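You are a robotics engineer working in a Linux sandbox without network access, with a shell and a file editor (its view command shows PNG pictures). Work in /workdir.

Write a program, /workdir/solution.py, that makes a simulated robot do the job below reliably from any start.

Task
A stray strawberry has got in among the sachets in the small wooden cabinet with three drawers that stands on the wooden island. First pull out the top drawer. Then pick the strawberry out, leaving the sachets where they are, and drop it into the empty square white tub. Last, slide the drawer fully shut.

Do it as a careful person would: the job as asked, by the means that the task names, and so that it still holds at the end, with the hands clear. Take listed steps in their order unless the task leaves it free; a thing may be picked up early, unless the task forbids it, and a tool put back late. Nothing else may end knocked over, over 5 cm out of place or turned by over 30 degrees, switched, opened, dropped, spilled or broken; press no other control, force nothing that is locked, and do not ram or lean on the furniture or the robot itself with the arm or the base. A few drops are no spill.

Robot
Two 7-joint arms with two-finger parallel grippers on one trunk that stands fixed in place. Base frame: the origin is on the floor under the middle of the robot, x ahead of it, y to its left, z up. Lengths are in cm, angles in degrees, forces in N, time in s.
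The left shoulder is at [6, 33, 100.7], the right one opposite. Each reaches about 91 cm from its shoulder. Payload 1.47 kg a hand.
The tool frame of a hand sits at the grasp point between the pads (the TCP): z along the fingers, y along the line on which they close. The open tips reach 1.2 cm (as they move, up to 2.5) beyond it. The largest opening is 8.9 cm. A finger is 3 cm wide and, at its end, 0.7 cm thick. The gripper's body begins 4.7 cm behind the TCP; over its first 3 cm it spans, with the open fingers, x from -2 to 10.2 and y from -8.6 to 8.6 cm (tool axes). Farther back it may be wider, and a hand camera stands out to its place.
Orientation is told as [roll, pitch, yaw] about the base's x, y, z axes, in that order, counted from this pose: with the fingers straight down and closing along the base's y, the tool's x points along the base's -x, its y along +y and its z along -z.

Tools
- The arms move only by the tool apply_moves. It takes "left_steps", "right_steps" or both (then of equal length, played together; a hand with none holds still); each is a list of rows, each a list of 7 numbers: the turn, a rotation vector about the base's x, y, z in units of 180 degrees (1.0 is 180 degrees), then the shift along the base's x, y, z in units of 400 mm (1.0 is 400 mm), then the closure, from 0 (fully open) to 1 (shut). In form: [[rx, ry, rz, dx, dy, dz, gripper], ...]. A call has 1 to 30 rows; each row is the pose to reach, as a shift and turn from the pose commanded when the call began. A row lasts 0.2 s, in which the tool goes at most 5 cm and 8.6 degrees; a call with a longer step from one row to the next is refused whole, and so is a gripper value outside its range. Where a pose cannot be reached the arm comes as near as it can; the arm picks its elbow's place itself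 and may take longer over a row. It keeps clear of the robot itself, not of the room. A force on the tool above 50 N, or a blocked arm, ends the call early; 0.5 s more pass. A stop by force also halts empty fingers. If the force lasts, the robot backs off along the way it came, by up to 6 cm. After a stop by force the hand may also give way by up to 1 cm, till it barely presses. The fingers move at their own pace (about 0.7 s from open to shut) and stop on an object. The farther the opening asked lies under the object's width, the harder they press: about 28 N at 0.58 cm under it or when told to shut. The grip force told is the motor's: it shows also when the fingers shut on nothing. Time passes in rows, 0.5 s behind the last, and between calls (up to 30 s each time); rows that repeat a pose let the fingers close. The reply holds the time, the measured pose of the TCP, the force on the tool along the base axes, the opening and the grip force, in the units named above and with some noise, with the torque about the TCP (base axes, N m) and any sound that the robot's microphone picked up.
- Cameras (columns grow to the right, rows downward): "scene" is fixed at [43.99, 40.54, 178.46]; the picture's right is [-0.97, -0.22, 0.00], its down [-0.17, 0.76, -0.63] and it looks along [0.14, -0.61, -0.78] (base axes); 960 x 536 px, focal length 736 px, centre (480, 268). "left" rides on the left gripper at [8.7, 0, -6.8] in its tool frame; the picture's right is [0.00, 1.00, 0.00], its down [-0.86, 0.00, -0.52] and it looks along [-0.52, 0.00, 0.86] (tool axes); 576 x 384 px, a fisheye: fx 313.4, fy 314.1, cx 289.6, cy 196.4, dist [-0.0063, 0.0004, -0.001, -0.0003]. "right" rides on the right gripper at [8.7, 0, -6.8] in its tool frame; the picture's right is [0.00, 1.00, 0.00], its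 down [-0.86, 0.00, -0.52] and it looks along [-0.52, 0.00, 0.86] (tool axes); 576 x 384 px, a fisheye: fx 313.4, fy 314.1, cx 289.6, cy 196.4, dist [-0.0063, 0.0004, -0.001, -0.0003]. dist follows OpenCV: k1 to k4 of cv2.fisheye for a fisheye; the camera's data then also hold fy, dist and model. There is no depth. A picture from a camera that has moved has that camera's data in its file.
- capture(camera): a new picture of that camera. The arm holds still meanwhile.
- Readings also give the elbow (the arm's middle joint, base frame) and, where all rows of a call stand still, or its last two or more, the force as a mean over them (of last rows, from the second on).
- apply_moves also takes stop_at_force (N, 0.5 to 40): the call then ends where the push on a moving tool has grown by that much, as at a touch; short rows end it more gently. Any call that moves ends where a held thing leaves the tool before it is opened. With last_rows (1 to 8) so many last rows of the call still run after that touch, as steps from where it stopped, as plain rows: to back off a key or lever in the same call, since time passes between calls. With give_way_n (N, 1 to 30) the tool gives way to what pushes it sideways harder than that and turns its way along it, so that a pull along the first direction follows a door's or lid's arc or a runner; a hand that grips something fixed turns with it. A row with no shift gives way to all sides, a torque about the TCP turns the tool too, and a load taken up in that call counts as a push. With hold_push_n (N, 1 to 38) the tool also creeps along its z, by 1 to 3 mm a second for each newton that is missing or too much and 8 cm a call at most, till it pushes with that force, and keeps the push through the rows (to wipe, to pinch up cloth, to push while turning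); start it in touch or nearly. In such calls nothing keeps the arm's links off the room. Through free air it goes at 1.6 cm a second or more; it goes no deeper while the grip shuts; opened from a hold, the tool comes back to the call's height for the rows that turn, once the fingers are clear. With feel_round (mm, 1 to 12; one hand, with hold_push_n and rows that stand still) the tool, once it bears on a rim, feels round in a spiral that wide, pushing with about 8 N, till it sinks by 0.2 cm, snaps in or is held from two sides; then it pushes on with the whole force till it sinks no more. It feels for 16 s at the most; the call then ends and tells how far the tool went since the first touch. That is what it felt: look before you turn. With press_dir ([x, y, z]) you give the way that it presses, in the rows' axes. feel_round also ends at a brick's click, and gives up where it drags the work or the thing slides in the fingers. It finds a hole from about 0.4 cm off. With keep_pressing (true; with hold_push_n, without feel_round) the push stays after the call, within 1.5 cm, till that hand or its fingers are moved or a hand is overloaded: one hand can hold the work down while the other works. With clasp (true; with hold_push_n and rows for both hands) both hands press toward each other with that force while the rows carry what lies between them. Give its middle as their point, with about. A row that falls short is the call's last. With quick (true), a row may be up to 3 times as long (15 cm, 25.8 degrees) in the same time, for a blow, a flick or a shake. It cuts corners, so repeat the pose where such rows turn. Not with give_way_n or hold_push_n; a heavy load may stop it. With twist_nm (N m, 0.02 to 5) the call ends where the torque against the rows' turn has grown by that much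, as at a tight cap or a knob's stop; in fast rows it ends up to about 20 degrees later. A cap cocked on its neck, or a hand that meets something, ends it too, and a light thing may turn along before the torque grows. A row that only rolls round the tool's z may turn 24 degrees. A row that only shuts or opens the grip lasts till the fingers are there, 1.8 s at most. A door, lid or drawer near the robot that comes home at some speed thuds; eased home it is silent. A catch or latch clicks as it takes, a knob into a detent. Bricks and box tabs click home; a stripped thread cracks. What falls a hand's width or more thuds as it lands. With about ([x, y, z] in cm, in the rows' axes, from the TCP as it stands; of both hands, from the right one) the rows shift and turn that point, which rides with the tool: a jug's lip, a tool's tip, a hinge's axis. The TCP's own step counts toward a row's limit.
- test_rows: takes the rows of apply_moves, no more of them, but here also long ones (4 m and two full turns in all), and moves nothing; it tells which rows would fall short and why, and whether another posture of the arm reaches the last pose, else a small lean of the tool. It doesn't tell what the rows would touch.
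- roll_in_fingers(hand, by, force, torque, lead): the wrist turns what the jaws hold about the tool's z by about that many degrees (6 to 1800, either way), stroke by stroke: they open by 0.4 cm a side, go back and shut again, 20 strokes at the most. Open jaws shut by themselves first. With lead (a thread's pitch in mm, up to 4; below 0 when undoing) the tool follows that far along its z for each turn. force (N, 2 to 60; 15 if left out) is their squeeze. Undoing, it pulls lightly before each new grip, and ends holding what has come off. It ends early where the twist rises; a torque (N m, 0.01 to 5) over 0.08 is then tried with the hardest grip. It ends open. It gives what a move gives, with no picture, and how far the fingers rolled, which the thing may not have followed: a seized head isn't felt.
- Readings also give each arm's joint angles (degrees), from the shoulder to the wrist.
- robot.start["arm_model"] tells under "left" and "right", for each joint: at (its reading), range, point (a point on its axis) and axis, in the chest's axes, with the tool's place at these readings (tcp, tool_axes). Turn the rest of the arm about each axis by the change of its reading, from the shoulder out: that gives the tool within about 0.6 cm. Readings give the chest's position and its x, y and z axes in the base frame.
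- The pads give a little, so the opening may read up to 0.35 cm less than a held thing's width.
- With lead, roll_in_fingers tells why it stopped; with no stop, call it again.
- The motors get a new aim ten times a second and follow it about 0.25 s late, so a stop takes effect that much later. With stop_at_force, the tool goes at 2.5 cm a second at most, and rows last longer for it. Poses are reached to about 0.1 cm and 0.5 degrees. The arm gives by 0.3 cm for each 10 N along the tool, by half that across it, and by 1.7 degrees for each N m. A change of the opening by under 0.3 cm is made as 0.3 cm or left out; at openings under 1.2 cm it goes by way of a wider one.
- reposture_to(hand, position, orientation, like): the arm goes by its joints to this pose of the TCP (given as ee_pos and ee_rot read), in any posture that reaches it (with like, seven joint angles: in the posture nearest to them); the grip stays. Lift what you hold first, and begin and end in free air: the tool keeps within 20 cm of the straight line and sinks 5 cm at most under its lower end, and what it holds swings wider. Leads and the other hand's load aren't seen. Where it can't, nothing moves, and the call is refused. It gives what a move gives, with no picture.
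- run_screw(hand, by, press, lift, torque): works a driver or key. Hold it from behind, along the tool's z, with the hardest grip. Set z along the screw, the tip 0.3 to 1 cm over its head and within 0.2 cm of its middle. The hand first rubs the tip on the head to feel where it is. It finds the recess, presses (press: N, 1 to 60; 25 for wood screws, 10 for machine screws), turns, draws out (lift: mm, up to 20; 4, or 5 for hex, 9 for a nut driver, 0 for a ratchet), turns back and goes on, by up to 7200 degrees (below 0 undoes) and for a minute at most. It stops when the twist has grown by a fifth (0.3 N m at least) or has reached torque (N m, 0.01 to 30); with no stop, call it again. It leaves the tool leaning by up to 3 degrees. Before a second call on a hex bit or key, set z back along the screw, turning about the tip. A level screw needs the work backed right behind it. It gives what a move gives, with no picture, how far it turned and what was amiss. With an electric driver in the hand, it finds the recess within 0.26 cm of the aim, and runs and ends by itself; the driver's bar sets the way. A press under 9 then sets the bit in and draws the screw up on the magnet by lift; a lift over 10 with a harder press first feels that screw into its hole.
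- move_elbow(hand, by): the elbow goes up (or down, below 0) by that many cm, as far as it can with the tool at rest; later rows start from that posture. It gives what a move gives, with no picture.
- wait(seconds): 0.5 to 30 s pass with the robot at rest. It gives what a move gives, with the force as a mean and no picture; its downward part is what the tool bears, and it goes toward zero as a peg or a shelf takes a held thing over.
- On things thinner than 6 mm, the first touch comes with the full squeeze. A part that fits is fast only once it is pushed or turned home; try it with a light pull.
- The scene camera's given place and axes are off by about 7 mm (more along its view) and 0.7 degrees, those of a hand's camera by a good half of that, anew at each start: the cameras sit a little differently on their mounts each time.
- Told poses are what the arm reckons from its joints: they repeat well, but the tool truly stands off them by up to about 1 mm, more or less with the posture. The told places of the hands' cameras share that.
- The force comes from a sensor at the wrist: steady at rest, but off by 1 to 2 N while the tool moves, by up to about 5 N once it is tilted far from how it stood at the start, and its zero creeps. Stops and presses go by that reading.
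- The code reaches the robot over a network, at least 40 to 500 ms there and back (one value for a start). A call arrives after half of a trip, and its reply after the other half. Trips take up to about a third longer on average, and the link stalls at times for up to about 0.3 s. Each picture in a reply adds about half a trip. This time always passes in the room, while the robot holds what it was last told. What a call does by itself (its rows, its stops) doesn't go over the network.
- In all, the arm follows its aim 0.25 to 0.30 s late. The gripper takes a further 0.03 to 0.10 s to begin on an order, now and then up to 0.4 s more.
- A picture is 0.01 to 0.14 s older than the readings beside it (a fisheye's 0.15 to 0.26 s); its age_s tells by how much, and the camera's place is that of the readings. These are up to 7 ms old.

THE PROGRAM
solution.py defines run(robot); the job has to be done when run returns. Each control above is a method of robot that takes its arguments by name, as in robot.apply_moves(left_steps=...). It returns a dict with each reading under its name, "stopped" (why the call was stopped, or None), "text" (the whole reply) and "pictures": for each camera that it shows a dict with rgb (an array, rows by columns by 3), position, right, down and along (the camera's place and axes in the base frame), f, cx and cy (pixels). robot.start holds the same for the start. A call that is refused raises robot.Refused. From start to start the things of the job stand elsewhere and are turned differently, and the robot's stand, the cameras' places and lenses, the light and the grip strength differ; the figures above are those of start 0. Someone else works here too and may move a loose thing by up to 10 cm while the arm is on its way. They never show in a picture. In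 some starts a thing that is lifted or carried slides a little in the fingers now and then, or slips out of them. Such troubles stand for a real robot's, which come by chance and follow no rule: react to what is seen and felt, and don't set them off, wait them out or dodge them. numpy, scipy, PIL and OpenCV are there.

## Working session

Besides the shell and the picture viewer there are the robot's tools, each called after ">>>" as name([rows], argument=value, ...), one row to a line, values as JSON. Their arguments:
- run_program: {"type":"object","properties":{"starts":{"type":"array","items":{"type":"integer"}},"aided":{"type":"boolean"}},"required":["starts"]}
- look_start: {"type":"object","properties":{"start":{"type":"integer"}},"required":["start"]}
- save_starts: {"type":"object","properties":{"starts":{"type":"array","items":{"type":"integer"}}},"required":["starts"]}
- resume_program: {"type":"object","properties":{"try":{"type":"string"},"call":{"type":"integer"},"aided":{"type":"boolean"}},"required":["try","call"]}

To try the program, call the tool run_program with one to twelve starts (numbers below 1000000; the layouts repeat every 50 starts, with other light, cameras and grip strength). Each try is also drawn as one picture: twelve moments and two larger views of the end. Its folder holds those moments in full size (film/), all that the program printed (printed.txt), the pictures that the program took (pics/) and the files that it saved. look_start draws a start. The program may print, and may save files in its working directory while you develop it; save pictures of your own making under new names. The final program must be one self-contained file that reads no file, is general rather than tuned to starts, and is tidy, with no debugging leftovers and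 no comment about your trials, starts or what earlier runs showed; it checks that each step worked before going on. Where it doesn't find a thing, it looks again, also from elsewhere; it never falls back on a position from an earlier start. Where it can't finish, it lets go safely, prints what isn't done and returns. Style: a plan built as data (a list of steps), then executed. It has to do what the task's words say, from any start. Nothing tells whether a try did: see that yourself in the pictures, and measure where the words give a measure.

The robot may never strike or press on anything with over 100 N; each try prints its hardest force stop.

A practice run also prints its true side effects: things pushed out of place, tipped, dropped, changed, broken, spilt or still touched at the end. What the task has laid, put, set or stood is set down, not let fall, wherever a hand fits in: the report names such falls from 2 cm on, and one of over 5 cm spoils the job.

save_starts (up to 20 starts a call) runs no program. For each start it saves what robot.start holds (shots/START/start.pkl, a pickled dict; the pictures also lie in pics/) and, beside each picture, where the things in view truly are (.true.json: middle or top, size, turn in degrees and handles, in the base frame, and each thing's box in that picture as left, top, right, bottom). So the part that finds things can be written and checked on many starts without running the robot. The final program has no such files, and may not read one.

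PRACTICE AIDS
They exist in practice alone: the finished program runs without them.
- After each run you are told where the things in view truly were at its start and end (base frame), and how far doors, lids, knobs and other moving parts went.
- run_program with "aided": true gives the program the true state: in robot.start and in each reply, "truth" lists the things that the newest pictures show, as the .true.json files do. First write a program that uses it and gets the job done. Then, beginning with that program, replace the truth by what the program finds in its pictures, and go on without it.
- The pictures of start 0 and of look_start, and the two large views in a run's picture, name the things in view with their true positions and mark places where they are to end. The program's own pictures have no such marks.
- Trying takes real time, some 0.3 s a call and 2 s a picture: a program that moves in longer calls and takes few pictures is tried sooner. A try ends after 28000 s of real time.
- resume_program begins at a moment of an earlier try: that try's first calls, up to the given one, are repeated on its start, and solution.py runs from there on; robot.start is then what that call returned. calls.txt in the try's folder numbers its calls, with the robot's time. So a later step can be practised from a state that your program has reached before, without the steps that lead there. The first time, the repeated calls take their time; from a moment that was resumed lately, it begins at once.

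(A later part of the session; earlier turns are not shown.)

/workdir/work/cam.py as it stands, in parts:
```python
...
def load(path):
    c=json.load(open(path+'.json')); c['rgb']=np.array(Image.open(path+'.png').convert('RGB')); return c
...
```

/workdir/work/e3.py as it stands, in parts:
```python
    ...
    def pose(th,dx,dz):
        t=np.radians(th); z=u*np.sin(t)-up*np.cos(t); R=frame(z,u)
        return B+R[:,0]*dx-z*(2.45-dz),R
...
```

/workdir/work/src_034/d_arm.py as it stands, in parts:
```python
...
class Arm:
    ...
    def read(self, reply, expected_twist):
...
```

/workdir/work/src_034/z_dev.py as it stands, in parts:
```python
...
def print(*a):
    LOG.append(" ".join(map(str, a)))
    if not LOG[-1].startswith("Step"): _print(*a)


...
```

>>> run_program(starts=[102,104,107,110,111,112,114,115,117,124], aided=true)

```text
start 102: the program ran to its end; ended at 135 s after 72 calls; force stops 0; side effects: none; picture: runs/035_start102/film.png
truly, at the start (base frame, cm): sweetener drawer middle [78.1, -8.7, 113.2], slid to 0.0 (shut 0.0, open 12.0); strawberry middle [79.5, -8.7, 112.4], turned -90.0 degrees; plastic tub middle [65.9, 0.2, 93.0], turned 97.0 degrees
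truly, at the end (base frame, cm): sweetener drawer middle [78.2, -8.6, 113.2], slid to 0.01 (shut 0.0, open 12.0); strawberry middle [63.6, -0.3, 89.8], turned -138.0 degrees; plastic tub middle [65.9, 0.2, 93.0], turned 97.0 degrees
truly, parts that move: sweetener drawer slides from 0 (shut) to 120 (open) mm: 0 at the start, 0 to 118.5 on the way, 0.1 at the end; salt drawer slides from 0 (shut) to 120 (open) mm: 0 at the start, 0 to 0 on the way, 0 at the end; pepper drawer slides from 0 (shut) to 120 (open) mm: 0 at the start, 0 to 0 on the way, 0 at the end; call key slides from 0 (shut) to 3 (open) mm: -0 at the start, -0 to -0 on the way, -0 at the end; 9 key slides from 0 (shut) to 3 (open) mm: -0 at the start, -0 to -0 on the way, -0 at the end; 6 key slides from 0 (shut) to 3 (open) mm: -0 at the start, -0 to -0 on the way, -0 at the end; 0 key slides from 0 (shut) to 3 (open) mm: -0 at the start, -0 to -0 on the way, -0 at the end; 3 key slides from 0 (shut) to 3 (open) mm: -0 at the start, -0 to -0 on the way, -0 at the end
Trouble: the right hand stopped on its way: test drop at [ 60.  -9. 123.]
The job is done.
cpu 10.6

start 104: the program ran to its end; ended at 135 s after 78 calls; force stops 0; side effects: none; picture: runs/035_start104/film.png
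truly, at the start (base frame, cm): sweetener drawer middle [82.6, -19.4, 113.2], slid to 0.0 (shut 0.0, open 12.0); strawberry middle [84.0, -19.6, 112.4], turned -96.0 degrees; plastic tub middle [58.2, 9.9, 93.0], turned -175.0 degrees
truly, at the end (base frame, cm): sweetener drawer middle [82.6, -19.4, 113.2], slid to 0.0 (shut 0.0, open 12.0); strawberry middle [58.7, 10.1, 89.8], turned -43.0 degrees; plastic tub middle [58.2, 9.9, 93.0], turned -175.0 degrees
truly, parts that move: sweetener drawer slides from 0 (shut) to 120 (open) mm: 0 at the start, 0 to 119.1 on the way, 0 at the end; salt drawer slides from 0 (shut) to 120 (open) mm: 0 at the start, 0 to 0 on the way, 0 at the end; pepper drawer slides from 0 (shut) to 120 (open) mm: 0 at the start, 0 to 0 on the way, 0 at the end; call key slides from 0 (shut) to 3 (open) mm: -0 at the start, -0 to -0 on the way, -0 at the end; 9 key slides from 0 (shut) to 3 (open) mm: -0 at the start, -0 to -0 on the way, -0 at the end; 6 key slides from 0 (shut) to 3 (open) mm: -0 at the start, -0 to -0 on the way, -0 at the end; 0 key slides from 0 (shut) to 3 (open) mm: -0 at the start, -0 to -0 on the way, -0 at the end; 3 key slides from 0 (shut) to 3 (open) mm: -0 at the start, -0 to -0 on the way, -0 at the end
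Trouble: the right hand stopped on its way: test drop at [ 73. -10. 123.]
Trouble: the right hand finds no free way
The job is done.
cpu 13.0

start 107: the program ran to its end; ended at 131 s after 72 calls; force stops 0; side effects: none; picture: runs/035_start107/film.png
truly, at the start (base frame, cm): sweetener drawer middle [76.1, -17.1, 113.2], slid to 0.0 (shut 0.0, open 12.0); strawberry middle [77.5, -17.3, 112.4], turned -95.0 degrees; plastic tub middle [55.1, 1.5, 93.0], turned 128.0 degrees; sweetener sachet middle [77.5, -12.7, 111.3], turned -86.0 degrees
truly, at the end (base frame, cm): sweetener drawer middle [76.1, -17.1, 113.2], slid to 0.01 (shut 0.0, open 12.0); strawberry middle [55.6, 3.1, 89.7], turned -52.0 degrees; plastic tub middle [55.1, 1.5, 93.0], turned 128.0 degrees; sweetener sachet middle [76.6, -21.7, 111.3], turned -91.0 degrees
truly, parts that move: sweetener drawer slides from 0 (shut) to 120 (open) mm: 0 at the start, 0 to 120 on the way, 0.1 at the end; salt drawer slides from 0 (shut) to 120 (open) mm: 0 at the start, 0 to 0 on the way, 0 at the end; pepper drawer slides from 0 (shut) to 120 (open) mm: 0 at the start, 0 to 0 on the way, 0 at the end; call key slides from 0 (shut) to 3 (open) mm: -0 at the start, -0 to -0 on the way, -0 at the end; 9 key slides from 0 (shut) to 3 (open) mm: -0 at the start, -0 to -0 on the way, -0 at the end; 6 key slides from 0 (shut) to 3 (open) mm: -0 at the start, -0 to -0 on the way, -0 at the end; 0 key slides from 0 (shut) to 3 (open) mm: -0 at the start, -0 to -0 on the way, -0 at the end; 3 key slides from 0 (shut) to 3 (open) mm: -0 at the start, -0 to -0 on the way, -0 at the end
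Trouble: the right hand stopped on its way: test drop at [ 58. -15. 127.]
The job is done.
cpu 10.0

start 110: the program ran to its end; ended at 138 s after 70 calls; force stops 0; side effects: none; picture: runs/035_start110/film.png
truly, at the start (base frame, cm): sweetener drawer middle [77.7, -9.9, 113.2], slid to 0.0 (shut 0.0, open 12.0); strawberry middle [79.1, -9.9, 112.4], turned -94.0 degrees; plastic tub middle [55.3, -13.5, 93.0], turned 73.0 degrees
truly, at the end (base frame, cm): sweetener drawer middle [77.8, -9.8, 113.2], slid to 0.0 (shut 0.0, open 12.0); strawberry middle [56.7, -14.0, 89.7], turned -53.0 degrees; plastic tub middle [55.3, -13.5, 93.0], turned 73.0 degrees
truly, parts that move: sweetener drawer slides from 0 (shut) to 120 (open) mm: 0 at the start, 0 to 119.9 on the way, 0 at the end; salt drawer slides from 0 (shut) to 120 (open) mm: 0 at the start, 0 to 0 on the way, 0 at the end; pepper drawer slides from 0 (shut) to 120 (open) mm: 0 at the start, 0 to 0 on the way, 0 at the end; call key slides from 0 (shut) to 3 (open) mm: -0 at the start, -0 to -0 on the way, -0 at the end; 9 key slides from 0 (shut) to 3 (open) mm: -0 at the start, -0 to -0 on the way, -0 at the end; 6 key slides from 0 (shut) to 3 (open) mm: -0 at the start, -0 to -0 on the way, -0 at the end; 3 key slides from 0 (shut) to 3 (open) mm: -0 at the start, -0 to -0 on the way, -0 at the end
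Trouble: the right hand stopped on its way: test drop at [ 67.  -9. 122.]
The job is done.
cpu 10.7

start 111: the program ran to its end; ended at 125 s after 68 calls; force stops 0; side effects: none; picture: runs/035_start111/film.png
truly, at the start (base frame, cm): sweetener drawer middle [65.9, -66.3, 113.2], slid to 0.0 (shut 0.0, open 12.0); strawberry middle [67.0, -67.2, 112.4], turned -130.0 degrees; plastic tub middle [43.5, -48.0, 93.0], turned 123.0 degrees
truly, at the end (base frame, cm): sweetener drawer middle [65.9, -66.3, 113.2], slid to 0.01 (shut 0.0, open 12.0); strawberry middle [44.3, -48.6, 89.7], turned -137.0 degrees; plastic tub middle [43.5, -48.0, 93.0], turned 123.0 degrees; sweetener sachet middle [63.6, -70.4, 111.3], turned -126.0 degrees; sweetener sachet middle [69.4, -63.4, 111.3], turned -120.0 degrees; salt drawer middle [65.9, -66.3, 102.6], slid to 0.0 (shut 0.0, open 12.0)
truly, parts that move: sweetener drawer slides from 0 (shut) to 120 (open) mm: 0 at the start, 0 to 118.4 on the way, 0.1 at the end; salt drawer slides from 0 (shut) to 120 (open) mm: 0 at the start, 0 to 0 on the way, 0 at the end; pepper drawer slides from 0 (shut) to 120 (open) mm: 0 at the start, 0 to 0 on the way, 0 at the end; call key slides from 0 (shut) to 3 (open) mm: -0 at the start, -0 to -0 on the way, -0 at the end; 9 key slides from 0 (shut) to 3 (open) mm: -0 at the start, -0 to -0 on the way, -0 at the end; 6 key slides from 0 (shut) to 3 (open) mm: -0 at the start, -0 to -0 on the way, -0 at the end; 0 key slides from 0 (shut) to 3 (open) mm: -0 at the start, -0 to -0 on the way, -0 at the end; 3 key slides from 0 (shut) to 3 (open) mm: -0 at the start, -0 to -0 on the way, -0 at the end
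Trouble: the right hand stopped on its way: test drop at [ 50. -53. 129.]
The job is done.
cpu 10.5

start 112: the program ran to its end; ended at 131 s after 64 calls; force stops 0; side effects: none; picture: runs/035_start112/film.png
truly, at the start (base frame, cm): sweetener drawer middle [82.3, -10.9, 113.2], slid to 0.0 (shut 0.0, open 12.0); strawberry middle [83.7, -10.8, 112.4], turned -86.0 degrees; plastic tub middle [61.5, 27.5, 93.0], turned 115.0 degrees
truly, at the end (base frame, cm): sweetener drawer middle [82.4, -10.8, 113.2], slid to 0.0 (shut 0.0, open 12.0); strawberry middle [62.3, 28.5, 89.7], turned -44.0 degrees; plastic tub middle [61.5, 27.5, 93.0], turned 115.0 degrees
truly, parts that move: sweetener drawer slides from 0 (shut) to 120 (open) mm: 0 at the start, 0 to 119.1 on the way, 0 at the end; salt drawer slides from 0 (shut) to 120 (open) mm: 0 at the start, 0 to 0 on the way, 0 at the end; pepper drawer slides from 0 (shut) to 120 (open) mm: 0 at the start, 0 to 0 on the way, 0 at the end; call key slides from 0 (shut) to 3 (open) mm: -0 at the start, -0 to -0 on the way, -0 at the end; 9 key slides from 0 (shut) to 3 (open) mm: -0 at the start, -0 to -0 on the way, -0 at the end; 6 key slides from 0 (shut) to 3 (open) mm: -0 at the start, -0 to -0 on the way, -0 at the end; 0 key slides from 0 (shut) to 3 (open) mm: -0 at the start, -0 to -0 on the way, -0 at the end; 3 key slides from 0 (shut) to 3 (open) mm: -0 at the start, -0 to -0 on the way, -0 at the end
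Trouble: the right hand stopped on its way: test drop at [ 72. -12. 123.]
The job is done.
cpu 11.2

start 114: the program ran to its end; ended at 146 s after 72 calls; force stops 0; side effects: none; picture: runs/035_start114/film.png
truly, at the start (base frame, cm): sweetener drawer middle [84.2, -21.4, 113.2], slid to 0.0 (shut 0.0, open 12.0); strawberry middle [85.6, -21.6, 112.4], turned -97.0 degrees; plastic tub middle [54.5, -4.8, 93.0], turned 71.0 degrees
truly, at the end (base frame, cm): sweetener drawer middle [84.2, -21.4, 113.2], slid to 0.0 (shut 0.0, open 12.0); strawberry middle [56.0, -3.8, 89.7], turned -59.0 degrees; plastic tub middle [54.5, -4.8, 93.0], turned 71.0 degrees
truly, parts that move: sweetener drawer slides from 0 (shut) to 120 (open) mm: 0 at the start, 0 to 119.5 on the way, 0 at the end; salt drawer slides from 0 (shut) to 120 (open) mm: 0 at the start, 0 to 0 on the way, 0 at the end; pepper drawer slides from 0 (shut) to 120 (open) mm: 0 at the start, 0 to 0 on the way, 0 at the end; call key slides from 0 (shut) to 3 (open) mm: -0 at the start, -0 to -0 on the way, -0 at the end; 9 key slides from 0 (shut) to 3 (open) mm: -0 at the start, -0 to -0 on the way, -0 at the end; 6 key slides from 0 (shut) to 3 (open) mm: -0 at the start, -0 to -0 on the way, -0 at the end; 0 key slides from 0 (shut) to 3 (open) mm: -0 at the start, -0 to -0 on the way, -0 at the end; 3 key slides from 0 (shut) to 3 (open) mm: -0 at the start, -0 to -0 on the way, -0 at the end
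Trouble: the right hand stopped on its way: test drop at [ 74. -20. 123.]
The job is done.
cpu 11.3

start 115: the program ran to its end; ended at 148 s after 73 calls; force stops 0; side effects: none; picture: runs/035_start115/film.png
truly, at the start (base frame, cm): sweetener drawer middle [73.4, -22.0, 113.2], slid to 0.0 (shut 0.0, open 12.0); strawberry middle [74.8, -22.1, 112.4], turned -96.0 degrees; plastic tub middle [58.2, 1.4, 93.0], turned 164.0 degrees; sweetener sachet middle [73.9, -26.5, 111.3], turned -91.0 degrees
truly, at the end (base frame, cm): sweetener drawer middle [73.4, -22.0, 113.2], slid to 0.0 (shut 0.0, open 12.0); strawberry middle [59.4, 2.3, 89.7], turned -56.0 degrees; plastic tub middle [58.2, 1.4, 93.0], turned 164.0 degrees; sweetener sachet middle [73.8, -26.7, 111.3], turned -92.0 degrees; sweetener sachet middle [74.7, -17.6, 111.3], turned -86.0 degrees; salt drawer middle [73.4, -22.0, 102.6], slid to 0.0 (shut 0.0, open 12.0)
truly, parts that move: sweetener drawer slides from 0 (shut) to 120 (open) mm: 0 at the start, 0 to 119.9 on the way, 0 at the end; salt drawer slides from 0 (shut) to 120 (open) mm: 0 at the start, 0 to 0 on the way, 0 at the end; pepper drawer slides from 0 (shut) to 120 (open) mm: 0 at the start, 0 to 0 on the way, 0 at the end; call key slides from 0 (shut) to 3 (open) mm: -0 at the start, -0 to -0 on the way, -0 at the end; 9 key slides from 0 (shut) to 3 (open) mm: -0 at the start, -0 to -0 on the way, -0 at the end; 6 key slides from 0 (shut) to 3 (open) mm: -0 at the start, -0 to -0 on the way, -0 at the end; 0 key slides from 0 (shut) to 3 (open) mm: -0 at the start, -0 to -0 on the way, -0 at the end; 3 key slides from 0 (shut) to 3 (open) mm: -0 at the start, -0 to -0 on the way, -0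 at the end
Trouble: the right hand stopped on its way: test drop at [ 63. -21. 122.]
The job is done.
cpu 10.2

start 117: the program ran to its end; ended at 132 s after 73 calls; force stops 0; side effects: berry broken; picture: runs/035_start117/film.png
truly, at the start (base frame, cm): sweetener drawer middle [77.5, -7.7, 113.2], slid to 0.0 (shut 0.0, open 12.0); strawberry middle [78.9, -7.8, 112.4], turned -95.0 degrees; plastic tub middle [57.7, 5.3, 93.0], turned -12.0 degrees
truly, at the end (base frame, cm): sweetener drawer middle [77.6, -7.7, 113.2], slid to 0.0 (shut 0.0, open 12.0); strawberry middle [58.5, 6.1, 89.8], turned -55.0 degrees; plastic tub middle [57.7, 5.3, 93.0], turned -12.0 degrees
truly, parts that move: sweetener drawer slides from 0 (shut) to 120 (open) mm: 0 at the start, 0 to 119.5 on the way, 0 at the end; salt drawer slides from 0 (shut) to 120 (open) mm: 0 at the start, 0 to 0 on the way, 0 at the end; pepper drawer slides from 0 (shut) to 120 (open) mm: 0 at the start, 0 to 0 on the way, 0 at the end; call key slides from 0 (shut) to 3 (open) mm: -0 at the start, -0 to -0 on the way, -0 at the end; 9 key slides from 0 (shut) to 3 (open) mm: -0 at the start, -0 to -0 on the way, -0 at the end; 6 key slides from 0 (shut) to 3 (open) mm: -0 at the start, -0 to -0 on the way, -0 at the end; 0 key slides from 0 (shut) to 3 (open) mm: -0 at the start, -0 to -0 on the way, -0 at the end; 3 key slides from 0 (shut) to 3 (open) mm: -0 at the start, -0 to -0 on the way, -0 at the end
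Trouble: the right hand stopped on its way: test drop at [ 59.  -6. 128.]
The job is done.
cpu 10.6

start 124: the program ran to its end; ended at 162 s after 87 calls; force stops 0; side effects: berry broken; picture: runs/035_start124/film.png
truly, at the start (base frame, cm): sweetener drawer middle [77.0, -19.6, 113.2], slid to 0.0 (shut 0.0, open 12.0); strawberry middle [78.4, -19.7, 112.4], turned -97.0 degrees; plastic tub middle [63.0, 14.4, 93.0], turned -20.0 degrees
truly, at the end (base frame, cm): sweetener drawer middle [76.2, -19.5, 113.2], slid to 0.01 (shut 0.0, open 12.0); strawberry middle [66.0, 15.9, 89.5], turned -94.0 degrees; plastic tub middle [63.0, 14.3, 93.0], turned -20.0 degrees; sweetener sachet middle [76.6, -24.1, 111.3], turned -92.0 degrees; sweetener sachet middle [75.9, -14.7, 111.3], turned -82.0 degrees
truly, parts that move: sweetener drawer slides from 0 (shut) to 120 (open) mm: 0 at the start, 0 to 120 on the way, 0.1 at the end; salt drawer slides from 0 (shut) to 120 (open) mm: 0 at the start, 0 to 0 on the way, 0 at the end; pepper drawer slides from 0 (shut) to 120 (open) mm: 0 at the start, 0 to 0 on the way, 0 at the end; call key slides from 0 (shut) to 3 (open) mm: -0 at the start, -0 to -0 on the way, -0 at the end; 9 key slides from 0 (shut) to 3 (open) mm: -0 at the start, -0 to -0 on the way, -0 at the end; 6 key slides from 0 (shut) to 3 (open) mm: -0 at the start, -0 to -0 on the way, -0 at the end; 0 key slides from 0 (shut) to 3 (open) mm: -0 at the start, -0 to -0 on the way, -0 at the end; 3 key slides from 0 (shut) to 3 (open) mm: -0 at the start, -0 to -0 on the way, -0 at the end
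Trouble: the right hand stopped on its way: test drop at [ 67.  -8. 123.]
The job is done.
cpu 12.0
```

```bash
cd /workdir/work && python3 summ.py 035 | grep -o "== [0-9a-z_]*\|BERRY [0-9.>]* [0-9.]*N\|width [0-9.]* yaw [0-9]*\|drag [0-9.]* [A-Za-z]*" | tr '\n' ' ' | sed 's/==/\n/g'; echo; for s in 117 124; do echo == $s; awk '/Step: pick/{f=1} /Step: slide/{f=0} f' ../runs/035_start$s/log.txt | grep "spot [dt]\|] grip\|approach\|Trouble\|stopped\|heard" | sed 's/\[ *-*[0-9]*\. [-0-9. ]*\] F/F/' | cut -c1-170; done; grep -o "berry \[.*" ../runs/035_start117/log.txt | uniq;  grep -o "berry \[.*" ../runs/035_start124/log.txt | uniq
```

```text
 035_start102 width 3.30 yaw 90 BERRY 2.82>3.09 7.3N width 3.28 yaw 80 BERRY 2.8>3.13 7.9N 
 035_start104 width 3.30 yaw 80 BERRY 2.82>3.08 7.7N width 3.30 yaw 80 BERRY 2.82>3.04 6.9N 
 035_start107 width 3.30 yaw 80 BERRY 2.82>3.08 5.8N width 3.30 yaw 80 BERRY 2.82>3.2 8.3N 
 035_start110 width 3.29 yaw 80 BERRY 2.81>3.07 7.8N width 3.29 yaw 80 BERRY 2.81>3.07 7.5N 
 035_start111 width 3.30 yaw 50 BERRY 2.82>3.09 6.8N width 3.30 yaw 50 BERRY 2.82>3.09 7.5N 
 035_start112 width 3.30 yaw 90 BERRY 2.82>3.07 6.9N width 3.29 yaw 100 BERRY 2.81>3.12 7.8N 
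 035_start114 width 3.30 yaw 80 BERRY 2.82>3.12 7.0N width 3.30 yaw 80 BERRY 2.82>3.09 7.5N 
 035_start115 width 3.30 yaw 80 BERRY 2.82>3.08 6.9N width 3.30 yaw 80 BERRY 2.82>3.08 6.5N 
 035_start117 width 3.30 yaw 80 BERRY 2.82>3.0 6.2N width 3.26 yaw 110 BERRY 3.48>3.35 22.1N BERRY 2.78>3.08 9.9N 
 035_start124 width 3.30 yaw 80 BERRY 2.82>2.96 6.0N drag 1.5 False width 3.12 yaw 80 BERRY 3.34>3.69 12.3N BERRY 2.64>3.15 24.9N 
== 117
[45] move right [  61.1   -6.2  128.1   34.9   -3.  -184.9] -> [ 0.02 -0.03  0.    0.1   0.03  0.07] F [-1.   0.2  0.2] grip 4.0 0.1 None []
[45]   spot drawer [ 67.09  -6.93 112.42] moved [-0.   -0.05] yaw 80 size 1.09 score 0.85
[45] grip 4.6 -> 4.6 0.0 F [-1.3  0.3  0. ] [  61.15   -6.22  128.08   34.98   -2.94 -184.8 ]
[45] approach [  67.2   -6.9  114.4   19.9   -1.6 -184.7] spare 2.4 clear 0.65
[48] move right [  67.2   -6.9  122.9   39.9   -3.3 -184.7] -> [ 0.03  0.02 -0.01  0.08 -0.21 -0.05] F [-0.8  0.4  0.6] grip 4.6 0.1 None []
[48]   spot drawer [ 67.13  -6.93 112.42] moved [-0.  0.] yaw 80 size 1.08 score 0.84
[55] move right [  67.2   -6.9  114.4   19.9   -1.6 -184.7] -> [-0.06  0.01 -0.02 -0.08  0.18 -0.04] F [-0.5  0.2  0.3] grip 4.6 0.0 None []
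[55]   spot drawer [ 67.15  -6.9  112.42] moved [0.   0.05] yaw 90 size 1.02 score 0.75
[55] grip 3.52 -> 3.48 0.1 F [-0.5  0.2  0.2] [  67.19   -6.94  114.44   19.85   -1.46 -184.76]
[55] grip 2.82 -> 3.0 6.2 F [-0.2  0.3  0.1] [  67.19   -6.94  114.46   19.85   -1.46 -184.76]
[61] move right [  67.2   -6.9  122.9   39.9   -3.3 -184.7] -> [-0.04 -0.02  0.02  0.01  0.08  0.35] F [-0.9  0.2  0.1] grip 3.0 7.4 None []
[61] approach [  57.4    5.1  100.    28.1   20.9 -143.4] spare 18.7 clear 1.19
[61] approach [  57.4    5.1  100.    28.1   20.9 -143.4] spare 18.7 clear 1.19
[63] move right [  57.2   -6.1  129.    39.9   -3.2 -184.4] -> [ 1.64 -0.14 -0.99  0.11  0.1   0.04] F [-1.   0.5  0.1] grip 4.55 0.1 test drop at [ 59.  -6. 128.] []
Trouble: the right hand stopped on its way: test drop at [ 59.  -6. 128.]
[63] grip 4.6 -> 4.55 0.1 F [-0.8  0.   0. ] [  58.79   -6.26  127.97   39.87   -3.22 -184.37]
[63]   spot drawer [ 68.1   -6.03 112.41] moved [ 0. -0.] yaw 110 size 1.01 score 0.73
[63] grip 4.6 -> 4.55 0.0 F [-1.   0.2  0.1] [  58.79   -6.26  127.97   39.87   -3.22 -184.37]
[63] approach [  68.1   -6.   114.5   22.5    0.9 -177.7] spare 2.9 clear 0.58
[68] move right [  68.1   -6.   123.    42.4   -0.7 -177.7] -> [ 0.08 -0.08  0.03  0.05 -0.03 -0.38] F [-1.1  0.2  0.4] grip 4.55 0.0 None []
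[68]   spot drawer [ 68.1   -5.98 112.41] moved [-0.  0.] yaw 110 size 1.07 score 0.81
[75] move right [  68.1   -6.   114.5   22.5    0.9 -177.7] -> [-0.08  0.12 -0.09 -0.19 -0.19  0.03] F [-0.6  0.3  0.2] grip 4.55 0.0 None []
[75]   spot drawer [ 68.05  -6.04 112.41] moved [-0.06  0.05] yaw 130 size 1.02 score 0.73
[76] move right [  68.    -6.   114.4   22.3    0.7 -177.6] -> [-0.01 -0.01  0.05  0.    0.    0.  ] F [-0.3  0.   0.2] grip 4.55 0.1 None []
[76] grip 3.48 -> 3.35 22.1 F [-0.7  0.1  1.2] [  68.02   -6.05  114.48   22.29    0.73 -177.64]
[76] grip 2.78 -> 3.08 9.9 F [-0.4  0.2  0.1] [  68.08   -6.13  114.44   22.29    0.73 -177.64]
[82] move right [  68.1   -6.   123.    42.4   -0.7 -177.7] -> [-0.01  0.12  0.    0.27  0.13  0.26] F [-0.8  0.3 -0.1] grip 3.08 9.9 None []
[82] approach [  57.1    4.8   99.8   40.1   29.8 -143.4] spare 23.7 clear 1.52
[82] approach [  57.1    4.8   99.8   40.1   29.8 -143.4] spare 23.7 clear 1.52
[85] move right [  62.7   -5.8  128.8   42.7   -0.6 -177.4] -> [-0.03 -0.11 -0.   -0.01  0.04 -0.06] F [-1.   0.3 -0.2] grip 3.08 9.7 None []
[88] move right [  55.3    3.5  120.7   42.7   -0.6 -177.4] -> [ 0.    0.09 -0.09  0.   -0.11 -0.04] F [-0.6  0.1 -0.1] grip 3.08 10.1 None []
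[91] move right [  55.3    3.5  107.7   40.1   29.8 -143.4] -> [ 0.04 -0.1   0.07 -0.13  0.17  0.08] F [-0.5 -0.1  0.1] grip 3.08 10.6 None []
[96] move right [  57.1    4.8   99.8   40.1   29.8 -143.4] -> [-0.06  0.03  0.04 -0.13  0.17  0.08] F [-0.7  0.1  0.1] grip 3.08 10.0 None []
[96] grip 4.6 -> 4.6 0.0 F [-0.5  0.1  0.3] [  57.06    4.87   99.86   40.     29.99 -143.31]
[100] move right [  55.3    3.5  107.7   40.1   29.8 -143.4] -> [ 0.08 -0.01 -0.06  0.21 -0.29 -0.16] F [-0.4  0.1  0.2] grip 4.6 0.2 None []
[100]   spot tub [58.44  5.79 89.87] moved [-0.15 -0.3 ] yaw 60 size 0.93 score 0.54
[100]   spot tub [58.72  6.21 89.87] moved [0.16 0.12] yaw 20 size 0.94 score 0.55
== 124
[46] move right [  60.2  -17.4  128.1   34.7   -4.3 -187. ] -> [ 0.08 -0.13  0.06 -0.02 -0.14 -0.38] F [ 0.1 -0.1  0. ] grip 4.01 0.2 None []
[46]   spot drawer [ 66.49 -18.41 112.38] moved [ 0. -0.] yaw 80 size 1.08 score 0.85
[46] grip 4.6 -> 4.6 0.0 F [-0.1 -0.1  0. ] [  60.3   -17.48  128.18   34.73   -4.34 -187.27]
[46] approach [  66.2  -18.4  114.3    9.9   -1.2 -187. ] spare 2.6 clear 0.67
[50] move right [  66.2  -18.4  122.8   29.8   -3.7 -187. ] -> [-0.06  0.02 -0.09  0.39 -0.08  0.11] F [-0.4 -0.3  0.1] grip 4.6 0.1 None []
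[50]   spot drawer [ 66.48 -18.4  112.38] moved [-0.  0.] yaw 80 size 1.10 score 0.84
[57] move right [  66.2  -18.4  114.3    9.9   -1.2 -187. ] -> [ 0.05 -0.03  0.04 -0.08  0.18 -0.15] F [ 0.  -0.4  0.1] grip 4.6 0.0 None []
[57]   spot drawer [ 66.51 -18.35 112.38] moved [-0.  0.] yaw 90 size 1.04 score 0.78
[57] grip 3.52 -> 3.48 0.0 F [ 0.2 -0.2  0.2] [  66.21  -18.4   114.3     9.85   -1.04 -187.18]
[57] grip 2.82 -> 2.96 6.0 F [ 0.1 -0.3  0.1] [  66.21  -18.4   114.32    9.96   -0.95 -187.17]
[64] move right [  66.2  -18.4  122.8   29.8   -3.7 -187. ] -> [ 0.01  0.   -0.06 -0.45 -0.35 -0.07] F [-0.2 -0.5 -0.2] grip 2.96 6.0 None []
[64] approach [  62.3   13.8   99.6   26.9   22.4 -140.2] spare 8.7 clear 1.33
[64] approach [  62.3   13.8   99.6   26.9   22.4 -140.2] spare 8.7 clear 1.33
[66] move right [  67.6   -6.5  122.7   29.3   -4.  -187.1] -> [-0.25 -1.84 -0.02 -0.01 -0.1  -0.03] F [-0.2 -0.5  0.2] grip 4.64 0.0 test drop at [ 67.  -8. 123.] []
Trouble: the right hand stopped on its way: test drop at [ 67.  -8. 123.]
[66] grip 4.6 -> 4.64 0.1 F [ 0.  -0.5  0. ] [  67.37   -8.28  122.67   29.33   -3.97 -187.01]
[70] move right [  60.1  -17.5  128.1   34.8   -4.1 -186.7] -> [ 0.03 -0.04 -0.02 -0.07  0.26  0.12] F [ 0.2 -0.2 -0.2] grip 4.64 0.2 None []
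[70]   spot drawer [ 70.28 -13.04 112.38] moved [0. 0.] yaw 80 size 1.03 score 0.81
[70] grip 4.0 -> 4.05 0.0 F [ 0.1 -0.2  0.3] [  60.12  -17.48  128.13   34.68   -3.91 -186.57]
[70] approach [ 57.  -17.1 114.2  79.5  -9.3 -96.7] spare 33.6 clear 0.71
[77] move right [ 50.2 -16.3 115.4  79.5  -9.3 -96.7] -> [ 0.05 -0.04 -0.02 -0.06  0.35 -0.06] F [-0.1 -0.5  0. ] grip 4.05 0.1 None []
[82] move right [ 57.  -17.1 114.2  79.5  -9.3 -96.7] -> [-0.06 -0.    0.03  0.22  0.19  0.36] F [ 0.  -0.6  0.2] grip 4.05 0.1 None []
[82] grip 0.0 -> 0.76 28.2 F [ 0.  -0.4  0.3] [ 56.99 -17.09 114.16  79.68  -9.13 -96.33]
[85] move right [ 55.3 -16.9 114.2  79.7  -9.1 -96.3] -> [ 0.23 -0.07  0.   -0.02 -0.14 -0.1 ] F [ 6.6 -1.3  0.2] grip 0.76 28.1 None []
[85] grip 4.0 -> 4.01 0.1 F [ 0.  -0.5  0.2] [ 55.49 -16.94 114.18  79.66  -9.27 -96.43]
[90] move right [ 48.7 -16.2 115.4  79.7  -9.3 -96.4] -> [-0.14  0.04 -0.03  0.1  -0.01  0.  ] F [ 0.  -0.5  0.4] grip 4.01 0.1 None []
[95] move right [  58.8  -17.4  128.1   34.7   -4.3 -187. ] -> [ 0.01  0.    0.05  0.12  0.12 -0.06] F [ 0.  -0.2  0.4] grip 4.01 0.1 None []
[95]   spot drawer [ 68.85 -12.98 112.37] moved [0. 0.] yaw 80 size 1.02 score 0.80
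[95] grip 4.6 -> 4.6 0.0 F [-0.3 -0.3  0.1] [  58.79  -17.33  128.12   34.84   -4.23 -187.07]
[95] approach [  67.9  -13.5  114.3   11.     5.9 -151.9] spare 1.4 clear 0.41
[100] move right [  67.9  -13.5  122.8   30.9    3.5 -151.9] -> [ 0.03 -0.02 -0.04 -0.33 -0.17 -0.  ] F [-0.4 -0.3  0.1] grip 4.6 0.1 None []
[100]   spot drawer [ 68.65 -13.1  112.38] moved [-0.  0.] yaw 80 size 1.02 score 0.82
[106] move right [  67.7  -13.6  114.3   11.     5.9 -151.9] -> [-0.01  0.02  0.04  0.23  0.21  0.36] F [-0.5 -0.4  0.3] grip 4.6 0.2 None []
[106]   spot drawer [ 68.5  -13.09 112.38] moved [-0. -0.] yaw 80 size 1.02 score 0.82
[106] grip 3.34 -> 3.69 12.3 F [-0.3 -0.3  0.6] [  67.71  -13.57  114.38   11.25    6.11 -151.5 ]
[106] grip 2.64 -> 3.15 24.9 F [0.1 0.  2. ] [  67.71  -13.57  114.4    11.34    6.16 -151.5 ]
[113] move right [  67.9  -13.5  122.8   30.9    3.5 -151.9] -> [-0.03  0.01 -0.04  0.04  0.22  0.07] F [ 0.2 -0.7  0.4] grip 3.04 13.9 None []
[113] approach [  61.9   13.5  101.    26.9   22.4 -140.2] spare 8.5 clear 1.54
[113] approach [  61.9   13.5  101.    26.9   22.4 -140.2] spare 8.5 clear 1.54
[118] move right [  60.6   12.4  109.5   26.9   22.4 -140.2] -> [ 0.08 -0.04 -0.06  0.06 -0.55 -0.47] F [-0.2 -0.6  0.2] grip 3.04 14.0 None []
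[123] move right [  61.9   13.5  101.    26.9   22.4 -140.2] -> [-0.03  0.08  0.06 -0.09  0.11 -0.05] F [-0.3 -0.5  0.2] grip 3.04 13.8 None []
[123] grip 4.6 -> 4.6 0.1 F [ 0.1 -0.8 -0.1] [  61.86   13.53  101.09   26.75   22.57 -140.14]
[128] move right [  60.6   12.4  109.5   26.9   22.4 -140.2] -> [-0.03 -0.   -0.01 -0.13  0.16  0.05] F [-0.1 -0.5  0.1] grip 4.6 0.0 None []
[128]   spot tub [65.94 16.11 89.88] moved [-0.03  0.11] yaw 100 size 0.96 score 0.60
[128]   spot tub [66.13 15.93 89.88] moved [ 0.21 -0.09] yaw 150 size 0.96 score 0.60
berry [78.9, -7.8, 112.4]
berry [67.0, -6.9, 112.4]
berry [68.0, -6.0, 112.4]
berry [58.5, 6.1, 89.8]
berry [78.4, -19.7, 112.4]
berry [66.5, -18.3, 112.4]
berry [70.1, -13.1, 112.7]
berry [68.7, -13.0, 112.7]
berry [68.8, -13.1, 112.7]
berry [66.0, 15.9, 89.5]
```

```bash
cd /workdir/work && ls ../runs | grep "^02"; cat x2.py; for d in ../runs/02[0-9]*; do echo "== $d"; head -c 900 $d/printed.txt; done 2>/dev/null | cut -c1-420 | head -70
```

```text
020_start25
021_start25
022_start25
023_start25
024_start25
025_start25
026_start25
027_start25
028_start25
029_start25


def run(robot):
    x = X(robot)
    for asked in [0.95, 0.88, 0.82, 0.76, 0.7, 0.6, 0.5, 0.4, 0.3, 0.15]:
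        out = []
        for k in range(6):
            x.grip(2.2); x.grip(asked); a = "%.2f/%.0f" % (x.r["right_grip_width"], x.r["right_grasp_force"]); x.wait()
            out.append(a + ",%.0f" % x.r["right_grasp_force"])
        print(asked, " ".join(out))
    x.grip(4)
== ../runs/020_start25
3.26
0.4 ['2.59 17.5N 0.0N']
crushed 2.82
== ../runs/021_start25
3.3 4.60>4.59 0.0N 1.7s
0.4 ['2.96 2.2N 2.1s STOP 1.9N', 'CRUSHED [-0.3, 0.4, -0.2] 2.94', '2.74 7.6N 2.0s 7.1N', '2.74 7.4N 2.1s 7.2N', '2.77 7.0N 1.3s 7.2N', '2.74 7.7N 1.8s 7.9N', '2.74 7.6N 1.9s 7.5N', '2.74 7.8N 2.3s 7.7N', '2.77 7.5N 1.9s 7.1N'] 2.82
0.48 ['2.63 7.6N 2.1s 7.8N', '2.63 8.6N 2.1s 8.1N', '2.63 8.4N 2.1s 8.1N', '2.63 8.5N 1.3s 8.4N', '2.63 8.3N 2.1s 7.4N', '2.66 6.5N 1.9s 6.5N', '2.63 7.4N 1.9s 6.8N', '2.66 6.4N 2.0s 6.3N'] 2.82
0.56 ['2.59 8.3N 2.0s 8.5N', '2.59 9.9N 1.9s 9.3N', '2.59 9.7N 1.9s 9.5N', '2.59 8.0N 1.9s 7.8N', '2.59 9.9N 1.3s 9.5N', '2.59 7.6N 1.9s 7.9N'] 2.78
0.64 ['2.59 10.2N 2.1s 10.1N', '2.55 11.4N 1.5s 11.3N', '2.52 8.3N 2.0s 8.6N', '2.52 10.0N 2.1s 9.3N'] 2.7
0.72 ['2.44 7.9N 2.0s 8.0N', '2.44 9.9N 1.3s 9.7N', '2.44 9.7N 2.1s 9.6N'] 2.5
0.8 ['2.37 9.3N 2.1s 8.9N', '2.37 8.1N 1.9s 8.4N', '2.37 8.1N 1.8s 8.9N'] 2.47
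0.9 ['2.29 10.2N 2.0s 9.9N', '2.29== ../runs/022_start25
5.10>5.11 0.1N 1.5s 4.60>4.59 0.1N 1.2s
0.4 ['3.03 6.8N 1.6s 7.2N', '2.89 0.1N 1.9s 1.0N', 'CRUSHED [-0.2, 0.4, -0.1] 2.94', '2.74 6.4N 2.1s 6.3N', '2.74 6.0N 1.9s 6.0N', '2.74 5.9N 2.1s 6.5N', '2.74 6.6N 2.1s 6.0N', '2.66 7.3N 2.0s 7.3N', '2.74 6.1N 2.0s 5.9N', '2.74 6.2N 1.8s 6.0N', '2.74 6.3N 1.8s 6.3N', '2.74 6.5N 2.1s 6.5N', '2.74 7.0N 1.4s 7.5N'] 2.94
== ../runs/023_start25
3.3 2.60>2.77 7.5N 2.7s w>2.77 6.8N w>2.77 6.7N w>2.77 7.0N 4.60>4.59 0.0N 1.3s 2.94
== ../runs/024_start25
4.1 2.9 ['4.11>3.11 0.1N 2.2s STOP'] CRUSHED 2.78
== ../runs/025_start25
['stopped', 'text', 'every row is in reach', 'pictures'] ['stopped', 'text', 'taken', 'pictures']
2.97>2.96 0.1N 3.1s STOP 1.8:2.96/0.1 3.5:2.96/0.0 5.3:2.96/0.1 6.9:2.96/0.0 8.6:2.96/0.1 10.3:2.96/0.1 2.9
2.57>2.74 4.1N 2.6s 1.7:2.74/4.0 3.4:2.74/4.3 5.1:2.74/4.1 6.8:2.74/4.3 8.5:2.74/4.6 10.1:2.74/4.6 2.9
2.57>2.66 4.8N 2.1s 1.7:2.66/5.2 3.3:2.66/4.9 5.1:2.66/4.8 6.7:2.66/4.9 8.5:2.66/4.9 10.1:2.66/5.4 2.86
2.53>2.66 6.7N 1.9s 1.7:2.66/6.2 3.4:2.66/5.9 5.0:2.66/6.1 6.6:2.66/5.8 8.3:2.66/6.1 9.9:2.66/5.8 2.9
2.57>2.74 4.1N 1.9s 1.6:2.74/4.2 3.2:2.74/4.5 4.9:2.74/4.1 6.6:2.74/4.5 8.3:2.74/3.9 10.0:2.74/4.5 2.9
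2.57>2.59 0.8N 2.6s STOP 1.6:2.59/1.2 3.3:2.59/0.9 5.1:2.59/0.7 6.8:2.59/1.2 8.5:2.59/1.2 10.1:2.59/1.2 2.7
2.37>2.48 4.5N 1.8s 1.6:2.48/4.6 3.3:2.48/5.1 4.9:2.48/4.4 6.6:2.48/5.1 8.3:2.48/5.1 10.0:2.48/4.9 2.7
2.37>2.52 3.8N 1.8s 1.6:2.52/3.2 3.3:2.52/3.5 5.1:2.52/3.9 6.7:2.52/3.8== ../runs/026_start25
under 0.12 n 0 F [0. 0. 0.] gap [0. 0. 0.] ['#0 3.18>3.11 0.1N 1.7s STOP size 2.98'] 1 size 2.94
under 0.16 n 1 F [2.5 2.5 2.5] gap [0.07 0.07 0.07] ['#1 2.78>3.03 0.1N 2.0s STOP size 2.66'] 1 size 2.66
under 0.2 n 2 F [2.5 2.7 2.9] gap [0.06 0.06 0.06] ['#2 2.46>2.48 0.1N 2.0s STOP size 2.39'] 1 size 2.39
under 0.24 n 0 F [0. 0. 0.] gap [0. 0. 0.] ['#0 2.15>2.18 0.1N 2.2s STOP size 2.19'] 1 size 2.19
under 0.2 n 0 F [0. 0. 0.] gap [0. 0. 0.] ['#0 1.99>2.00 1.6N 2.0s STOP size 2.03'] 1 size 2.03
== ../runs/027_start25
0.95 0.96/0,0 0.96/0,0 0.93/0,0 1.00/0,0 1.00/0,0 1.00/0,0
0.88 0.85/0,0 0.89/0,0 0.93/0,0 0.89/0,0 0.93/0,0 0.89/0,0
0.82 0.81/0,0 0.78/0,0 0.78/0,0 0.78/0,1 0.78/1,1 0.78/1,1
0.76 0.78/1,1 0.78/1,1 0.78/1,1 0.78/2,1 0.78/1,0 0.78/0,0
0.7 0.78/1,0 0.78/1,1 0.78/1,1 0.78/1,1 0.78/1,1 0.78/1,1
0.6 0.78/23,23 0.78/23,23 0.78/23,23 0.78/23,23 0.78/23,23 0.78/22,23
0.5 0.78/24,24 0.78/23,23 0.78/24,23 0.78/23,24 0.78/24,24 0.78/24,23
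0.4 0.78/23,24 0.78/23,24 0.78/24,24 0.78/24,24 0.78/24,24 0.78/23,24
0.3 0.78/24,24 0.78/24,24 0.78/24,24 0.78/24,23 0.78/24,24 0.78/24,24
0.15 0.78/28,27 0.78/27,28 0.78/28,28 0.78/28,27 0.78/28,28 0.78/28,28
== ../runs/028_start25
under 0.4 1.66: 2 2 4 T(0,0>2.78) | 1.90: 6 6 7 6 | 2.10: 6 6 7 6 | 2.30: 6 6 6 6 | 2.50: 6 7 6 5 | 2.70: 7 8 6 6 | 0.20: 6 6 7 6 | 0.40: 6 6 6 6 | 0.60: 6 6 6 6 | 0.80: 6 6 6 6 | 1.00: 7 7 7 6 | 1.15: 7 6 6 6 | 1.30: 6 6 6 6 | 1.45: 6 6 6 6 | 1.66: 8 7 6 6 | 1.30: 7 6 6 7
== ../runs/029_start25
under 0.46 0.20: 3.03/7 3.03/7 3.00/6 2.96/6 | 0.20: 3.00/4 T(1,1>2.98) 2.74/6 2.74/7 | 0.60: 2.74/6 2.74/8 2.74/6 2.74/8 | 1.00: 2.74/7 2.74/6 2.74/6 2.66/8 | 1.30: 2.66/7 2.74/6 2.74/6 2.74/7
```

```bash
cd /workdir/work && python3 - <<'EOF'
import pickle,cv2,numpy as np,re
ims=[]
for run in ('035_start117','035_start124'):
    V=pickle.load(open(f'/workdir/runs/{run}/views.pkl','rb'))
    L=open(f'/workdir/runs/{run}/log.txt').read().splitlines()
    ks=[]
    for i,l in enumerate(L):
        if ' width ' in l: ks.append(int(re.findall(r'see #(\d+)',' '.join(L[:i]))[-1]))
    for k in ks:
        im=cv2.imdecode(V[k]['picture']['rgb'],1); print(run,k,V[k]['truth'].get('strawberry'))
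        ims.append(cv2.resize(im[170:370,190:390],(320,320),interpolation=cv2.INTER_CUBIC))
cv2.imwrite('z.png',np.hstack(ims)[...,::-1])
EOF
```

```text
035_start117 8 {'name': 'strawberry', 'centre': [67.0, -6.9, 112.4], 'size': [3.3, 2.8, 2.7], 'yaw': -95.0, 'tilt': 0, 'foot_top_z': [111.1, 113.8]}
035_start117 13 {'name': 'strawberry', 'centre': [68.0, -6.0, 112.4], 'size': [3.3, 2.8, 2.7], 'yaw': -66.0, 'tilt': 180, 'foot_top_z': [111.1, 113.8]}
035_start124 8 {'name': 'strawberry', 'centre': [66.5, -18.3, 112.4], 'size': [3.3, 2.8, 2.7], 'yaw': -97.0, 'tilt': 0, 'foot_top_z': [111.1, 113.8]}
035_start124 17 {'name': 'strawberry', 'centre': [68.8, -13.1, 112.7], 'size': [3.3, 2.8, 2.7], 'yaw': -101.0, 'tilt': 81, 'foot_top_z': [111.1, 114.3]}
```

View /workdir/work/z.png

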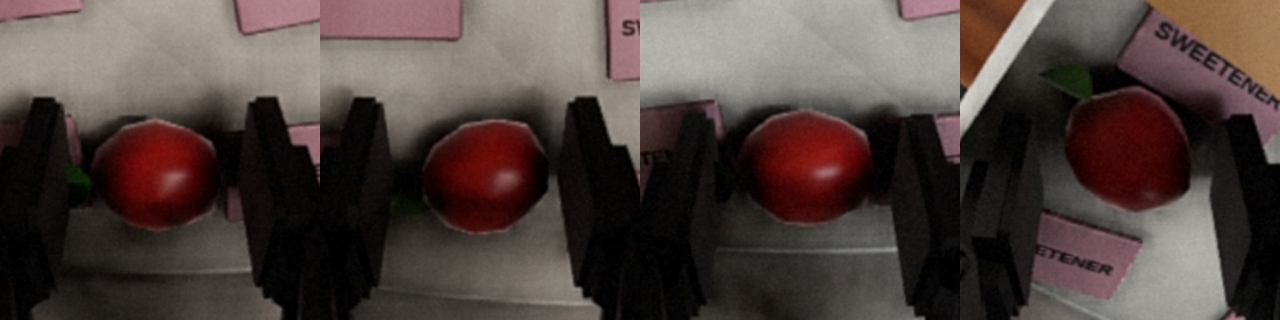

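```bash
cd /workdir/work && cat > t_skew.py <<'EOF'
import pickle,numpy as np,re,glob,sys
for d in sorted(sum((glob.glob(f'/workdir/runs/{a}*') for a in sys.argv[1:]),[])):
    V=pickle.load(open(d+'/views.pkl','rb')); L=open(d+'/log.txt').read().splitlines(); n=0
    for i,l in enumerate(L):
        if ' width ' in l:
            n+=1
            if n==1: continue
            t=float(l[1:l.index(']')]); k=max(k for k,v in enumerate(V) if v['t']<t+0.6); b=V[k]['truth']['strawberry']
            G=[x for x in L[i+1:i+8] if '] grip' in x]; pose=np.array(G[0].rsplit('[',1)[1].strip(']').split(),float)
            print(d[-12:],'true skew %4.0f tilt %3d z %.1f | est skew %4.0f'%((b['yaw']-pose[5])%180-90,b['tilt'],b['centre'][2],(float(l.split()[4])-pose[5])%180-90),'lean %.0f'%np.hypot(*pose[3:5]),' ; '.join(' '.join(g.split()[2:6]) for g in G))
EOF
python3 t_skew.py 030 032 035; python3 - <<'EOF'
import pickle,glob
s=set()
for d in sorted(glob.glob('/workdir/runs/03[0235]*')):
    V=pickle.load(open(d+'/views.pkl','rb'))
    for v in V:
        b=v['truth'].get('strawberry')
        if b and b['centre'][2]<90.5: s.add((b['tilt'],b['centre'][2]))
print(sorted(s))
EOF
```

```text
/030_start12 true skew    0 tilt   0 z 112.4 | est skew   -4 lean 28 3.52 -> 3.48 0.2 ; 2.82 -> 3.0 6.9 ; right [ 73.3 -11.6
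s/030_start7 true skew   86 tilt  90 z 89.4 | est skew   77 lean 65 3.05 -> 3.04 0.1 ; 2.35 -> 2.55 4.6 ; right [ 60.3 -10.4
/032_start52 true skew    0 tilt   0 z 112.4 | est skew   -1 lean 20 3.52 -> 3.52 0.0 ; 2.82 -> 3.08 7.4 ; right [ 67.7 -8.9
/032_start56 true skew   -0 tilt   0 z 112.4 | est skew    2 lean 20 3.52 -> 3.55 0.1 ; 2.82 -> 3.12 7.2 ; right [ 70.6 -8.
/032_start62 true skew    0 tilt   0 z 112.4 | est skew   -4 lean 20 3.52 -> 3.56 0.1 ; 2.82 -> 3.08 7.7 ; right [ 71.9 -11.8
/032_start71 true skew    1 tilt   0 z 112.4 | est skew   -0 lean 8 3.52 -> 3.56 0.0 ; 2.82 -> 3.11 6.3 ; right [ 50.2 -65.6
/032_start76 true skew   -1 tilt   0 z 112.4 | est skew   -5 lean 20 3.52 -> 3.52 0.0 ; 2.82 -> 3.08 5.2 ; right [ 69. -8.5
035_start102 true skew   -9 tilt   0 z 112.4 | est skew  -10 lean 23 3.5 -> 3.57 0.0 ; 2.8 -> 3.13 7.9 ; right [ 68.4 -9.1
035_start104 true skew   -2 tilt  90 z 112.8 | est skew   -5 lean 25 3.52 -> 3.56 1.0 ; 2.82 -> 3.04 6.9 ; right [ 71.6 -17.3
035_start107 true skew    7 tilt   0 z 112.4 | est skew   -5 lean 8 3.52 -> 3.6 0.6 ; 2.82 -> 3.2 8.3 ; right [ 64.5 -16.2
035_start110 true skew   -0 tilt   0 z 112.4 | est skew   -6 lean 23 3.51 -> 3.51 0.1 ; 2.81 -> 3.07 7.5 ; right [ 68.2 -9.1
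035_start111 true skew   -0 tilt 180 z 112.4 | est skew   -0 lean 10 3.52 -> 3.57 0.1 ; 2.82 -> 3.09 7.5 ; right [ 58.4 -60.
035_start112 true skew   13 tilt   0 z 112.4 | est skew    6 lean 28 3.51 -> 3.55 0.5 ; 2.81 -> 3.12 7.8 ; right [ 73.4 -11.7
035_start114 true skew   -3 tilt   0 z 112.4 | est skew   -3 lean 30 3.52 -> 3.57 0.1 ; 2.82 -> 3.09 7.5 ; right [ 75.3 -20.5
035_start115 true skew   -5 tilt   0 z 112.4 | est skew   -5 lean 10 3.52 -> 3.55 0.1 ; 2.82 -> 3.08 6.5 ; right [ 63.7 -21.4
035_start117 true skew   22 tilt 180 z 112.4 | est skew   18 lean 22 3.48 -> 3.35 22.1 ; 2.78 -> 3.08 9.9 ; right [ 68.1 -6.
035_start124 true skew  -40 tilt  81 z 112.7 | est skew  -38 lean 13 3.34 -> 3.69 12.3 ; 2.64 -> 3.15 24.9 ; right [ 67.9 -13.5
[(0, 1.3), (0, 89.7), (90, 89.4), (90, 89.8), (172, 89.5), (180, 1.3), (180, 5.9), (180, 89.7), (180, 89.8)]
```

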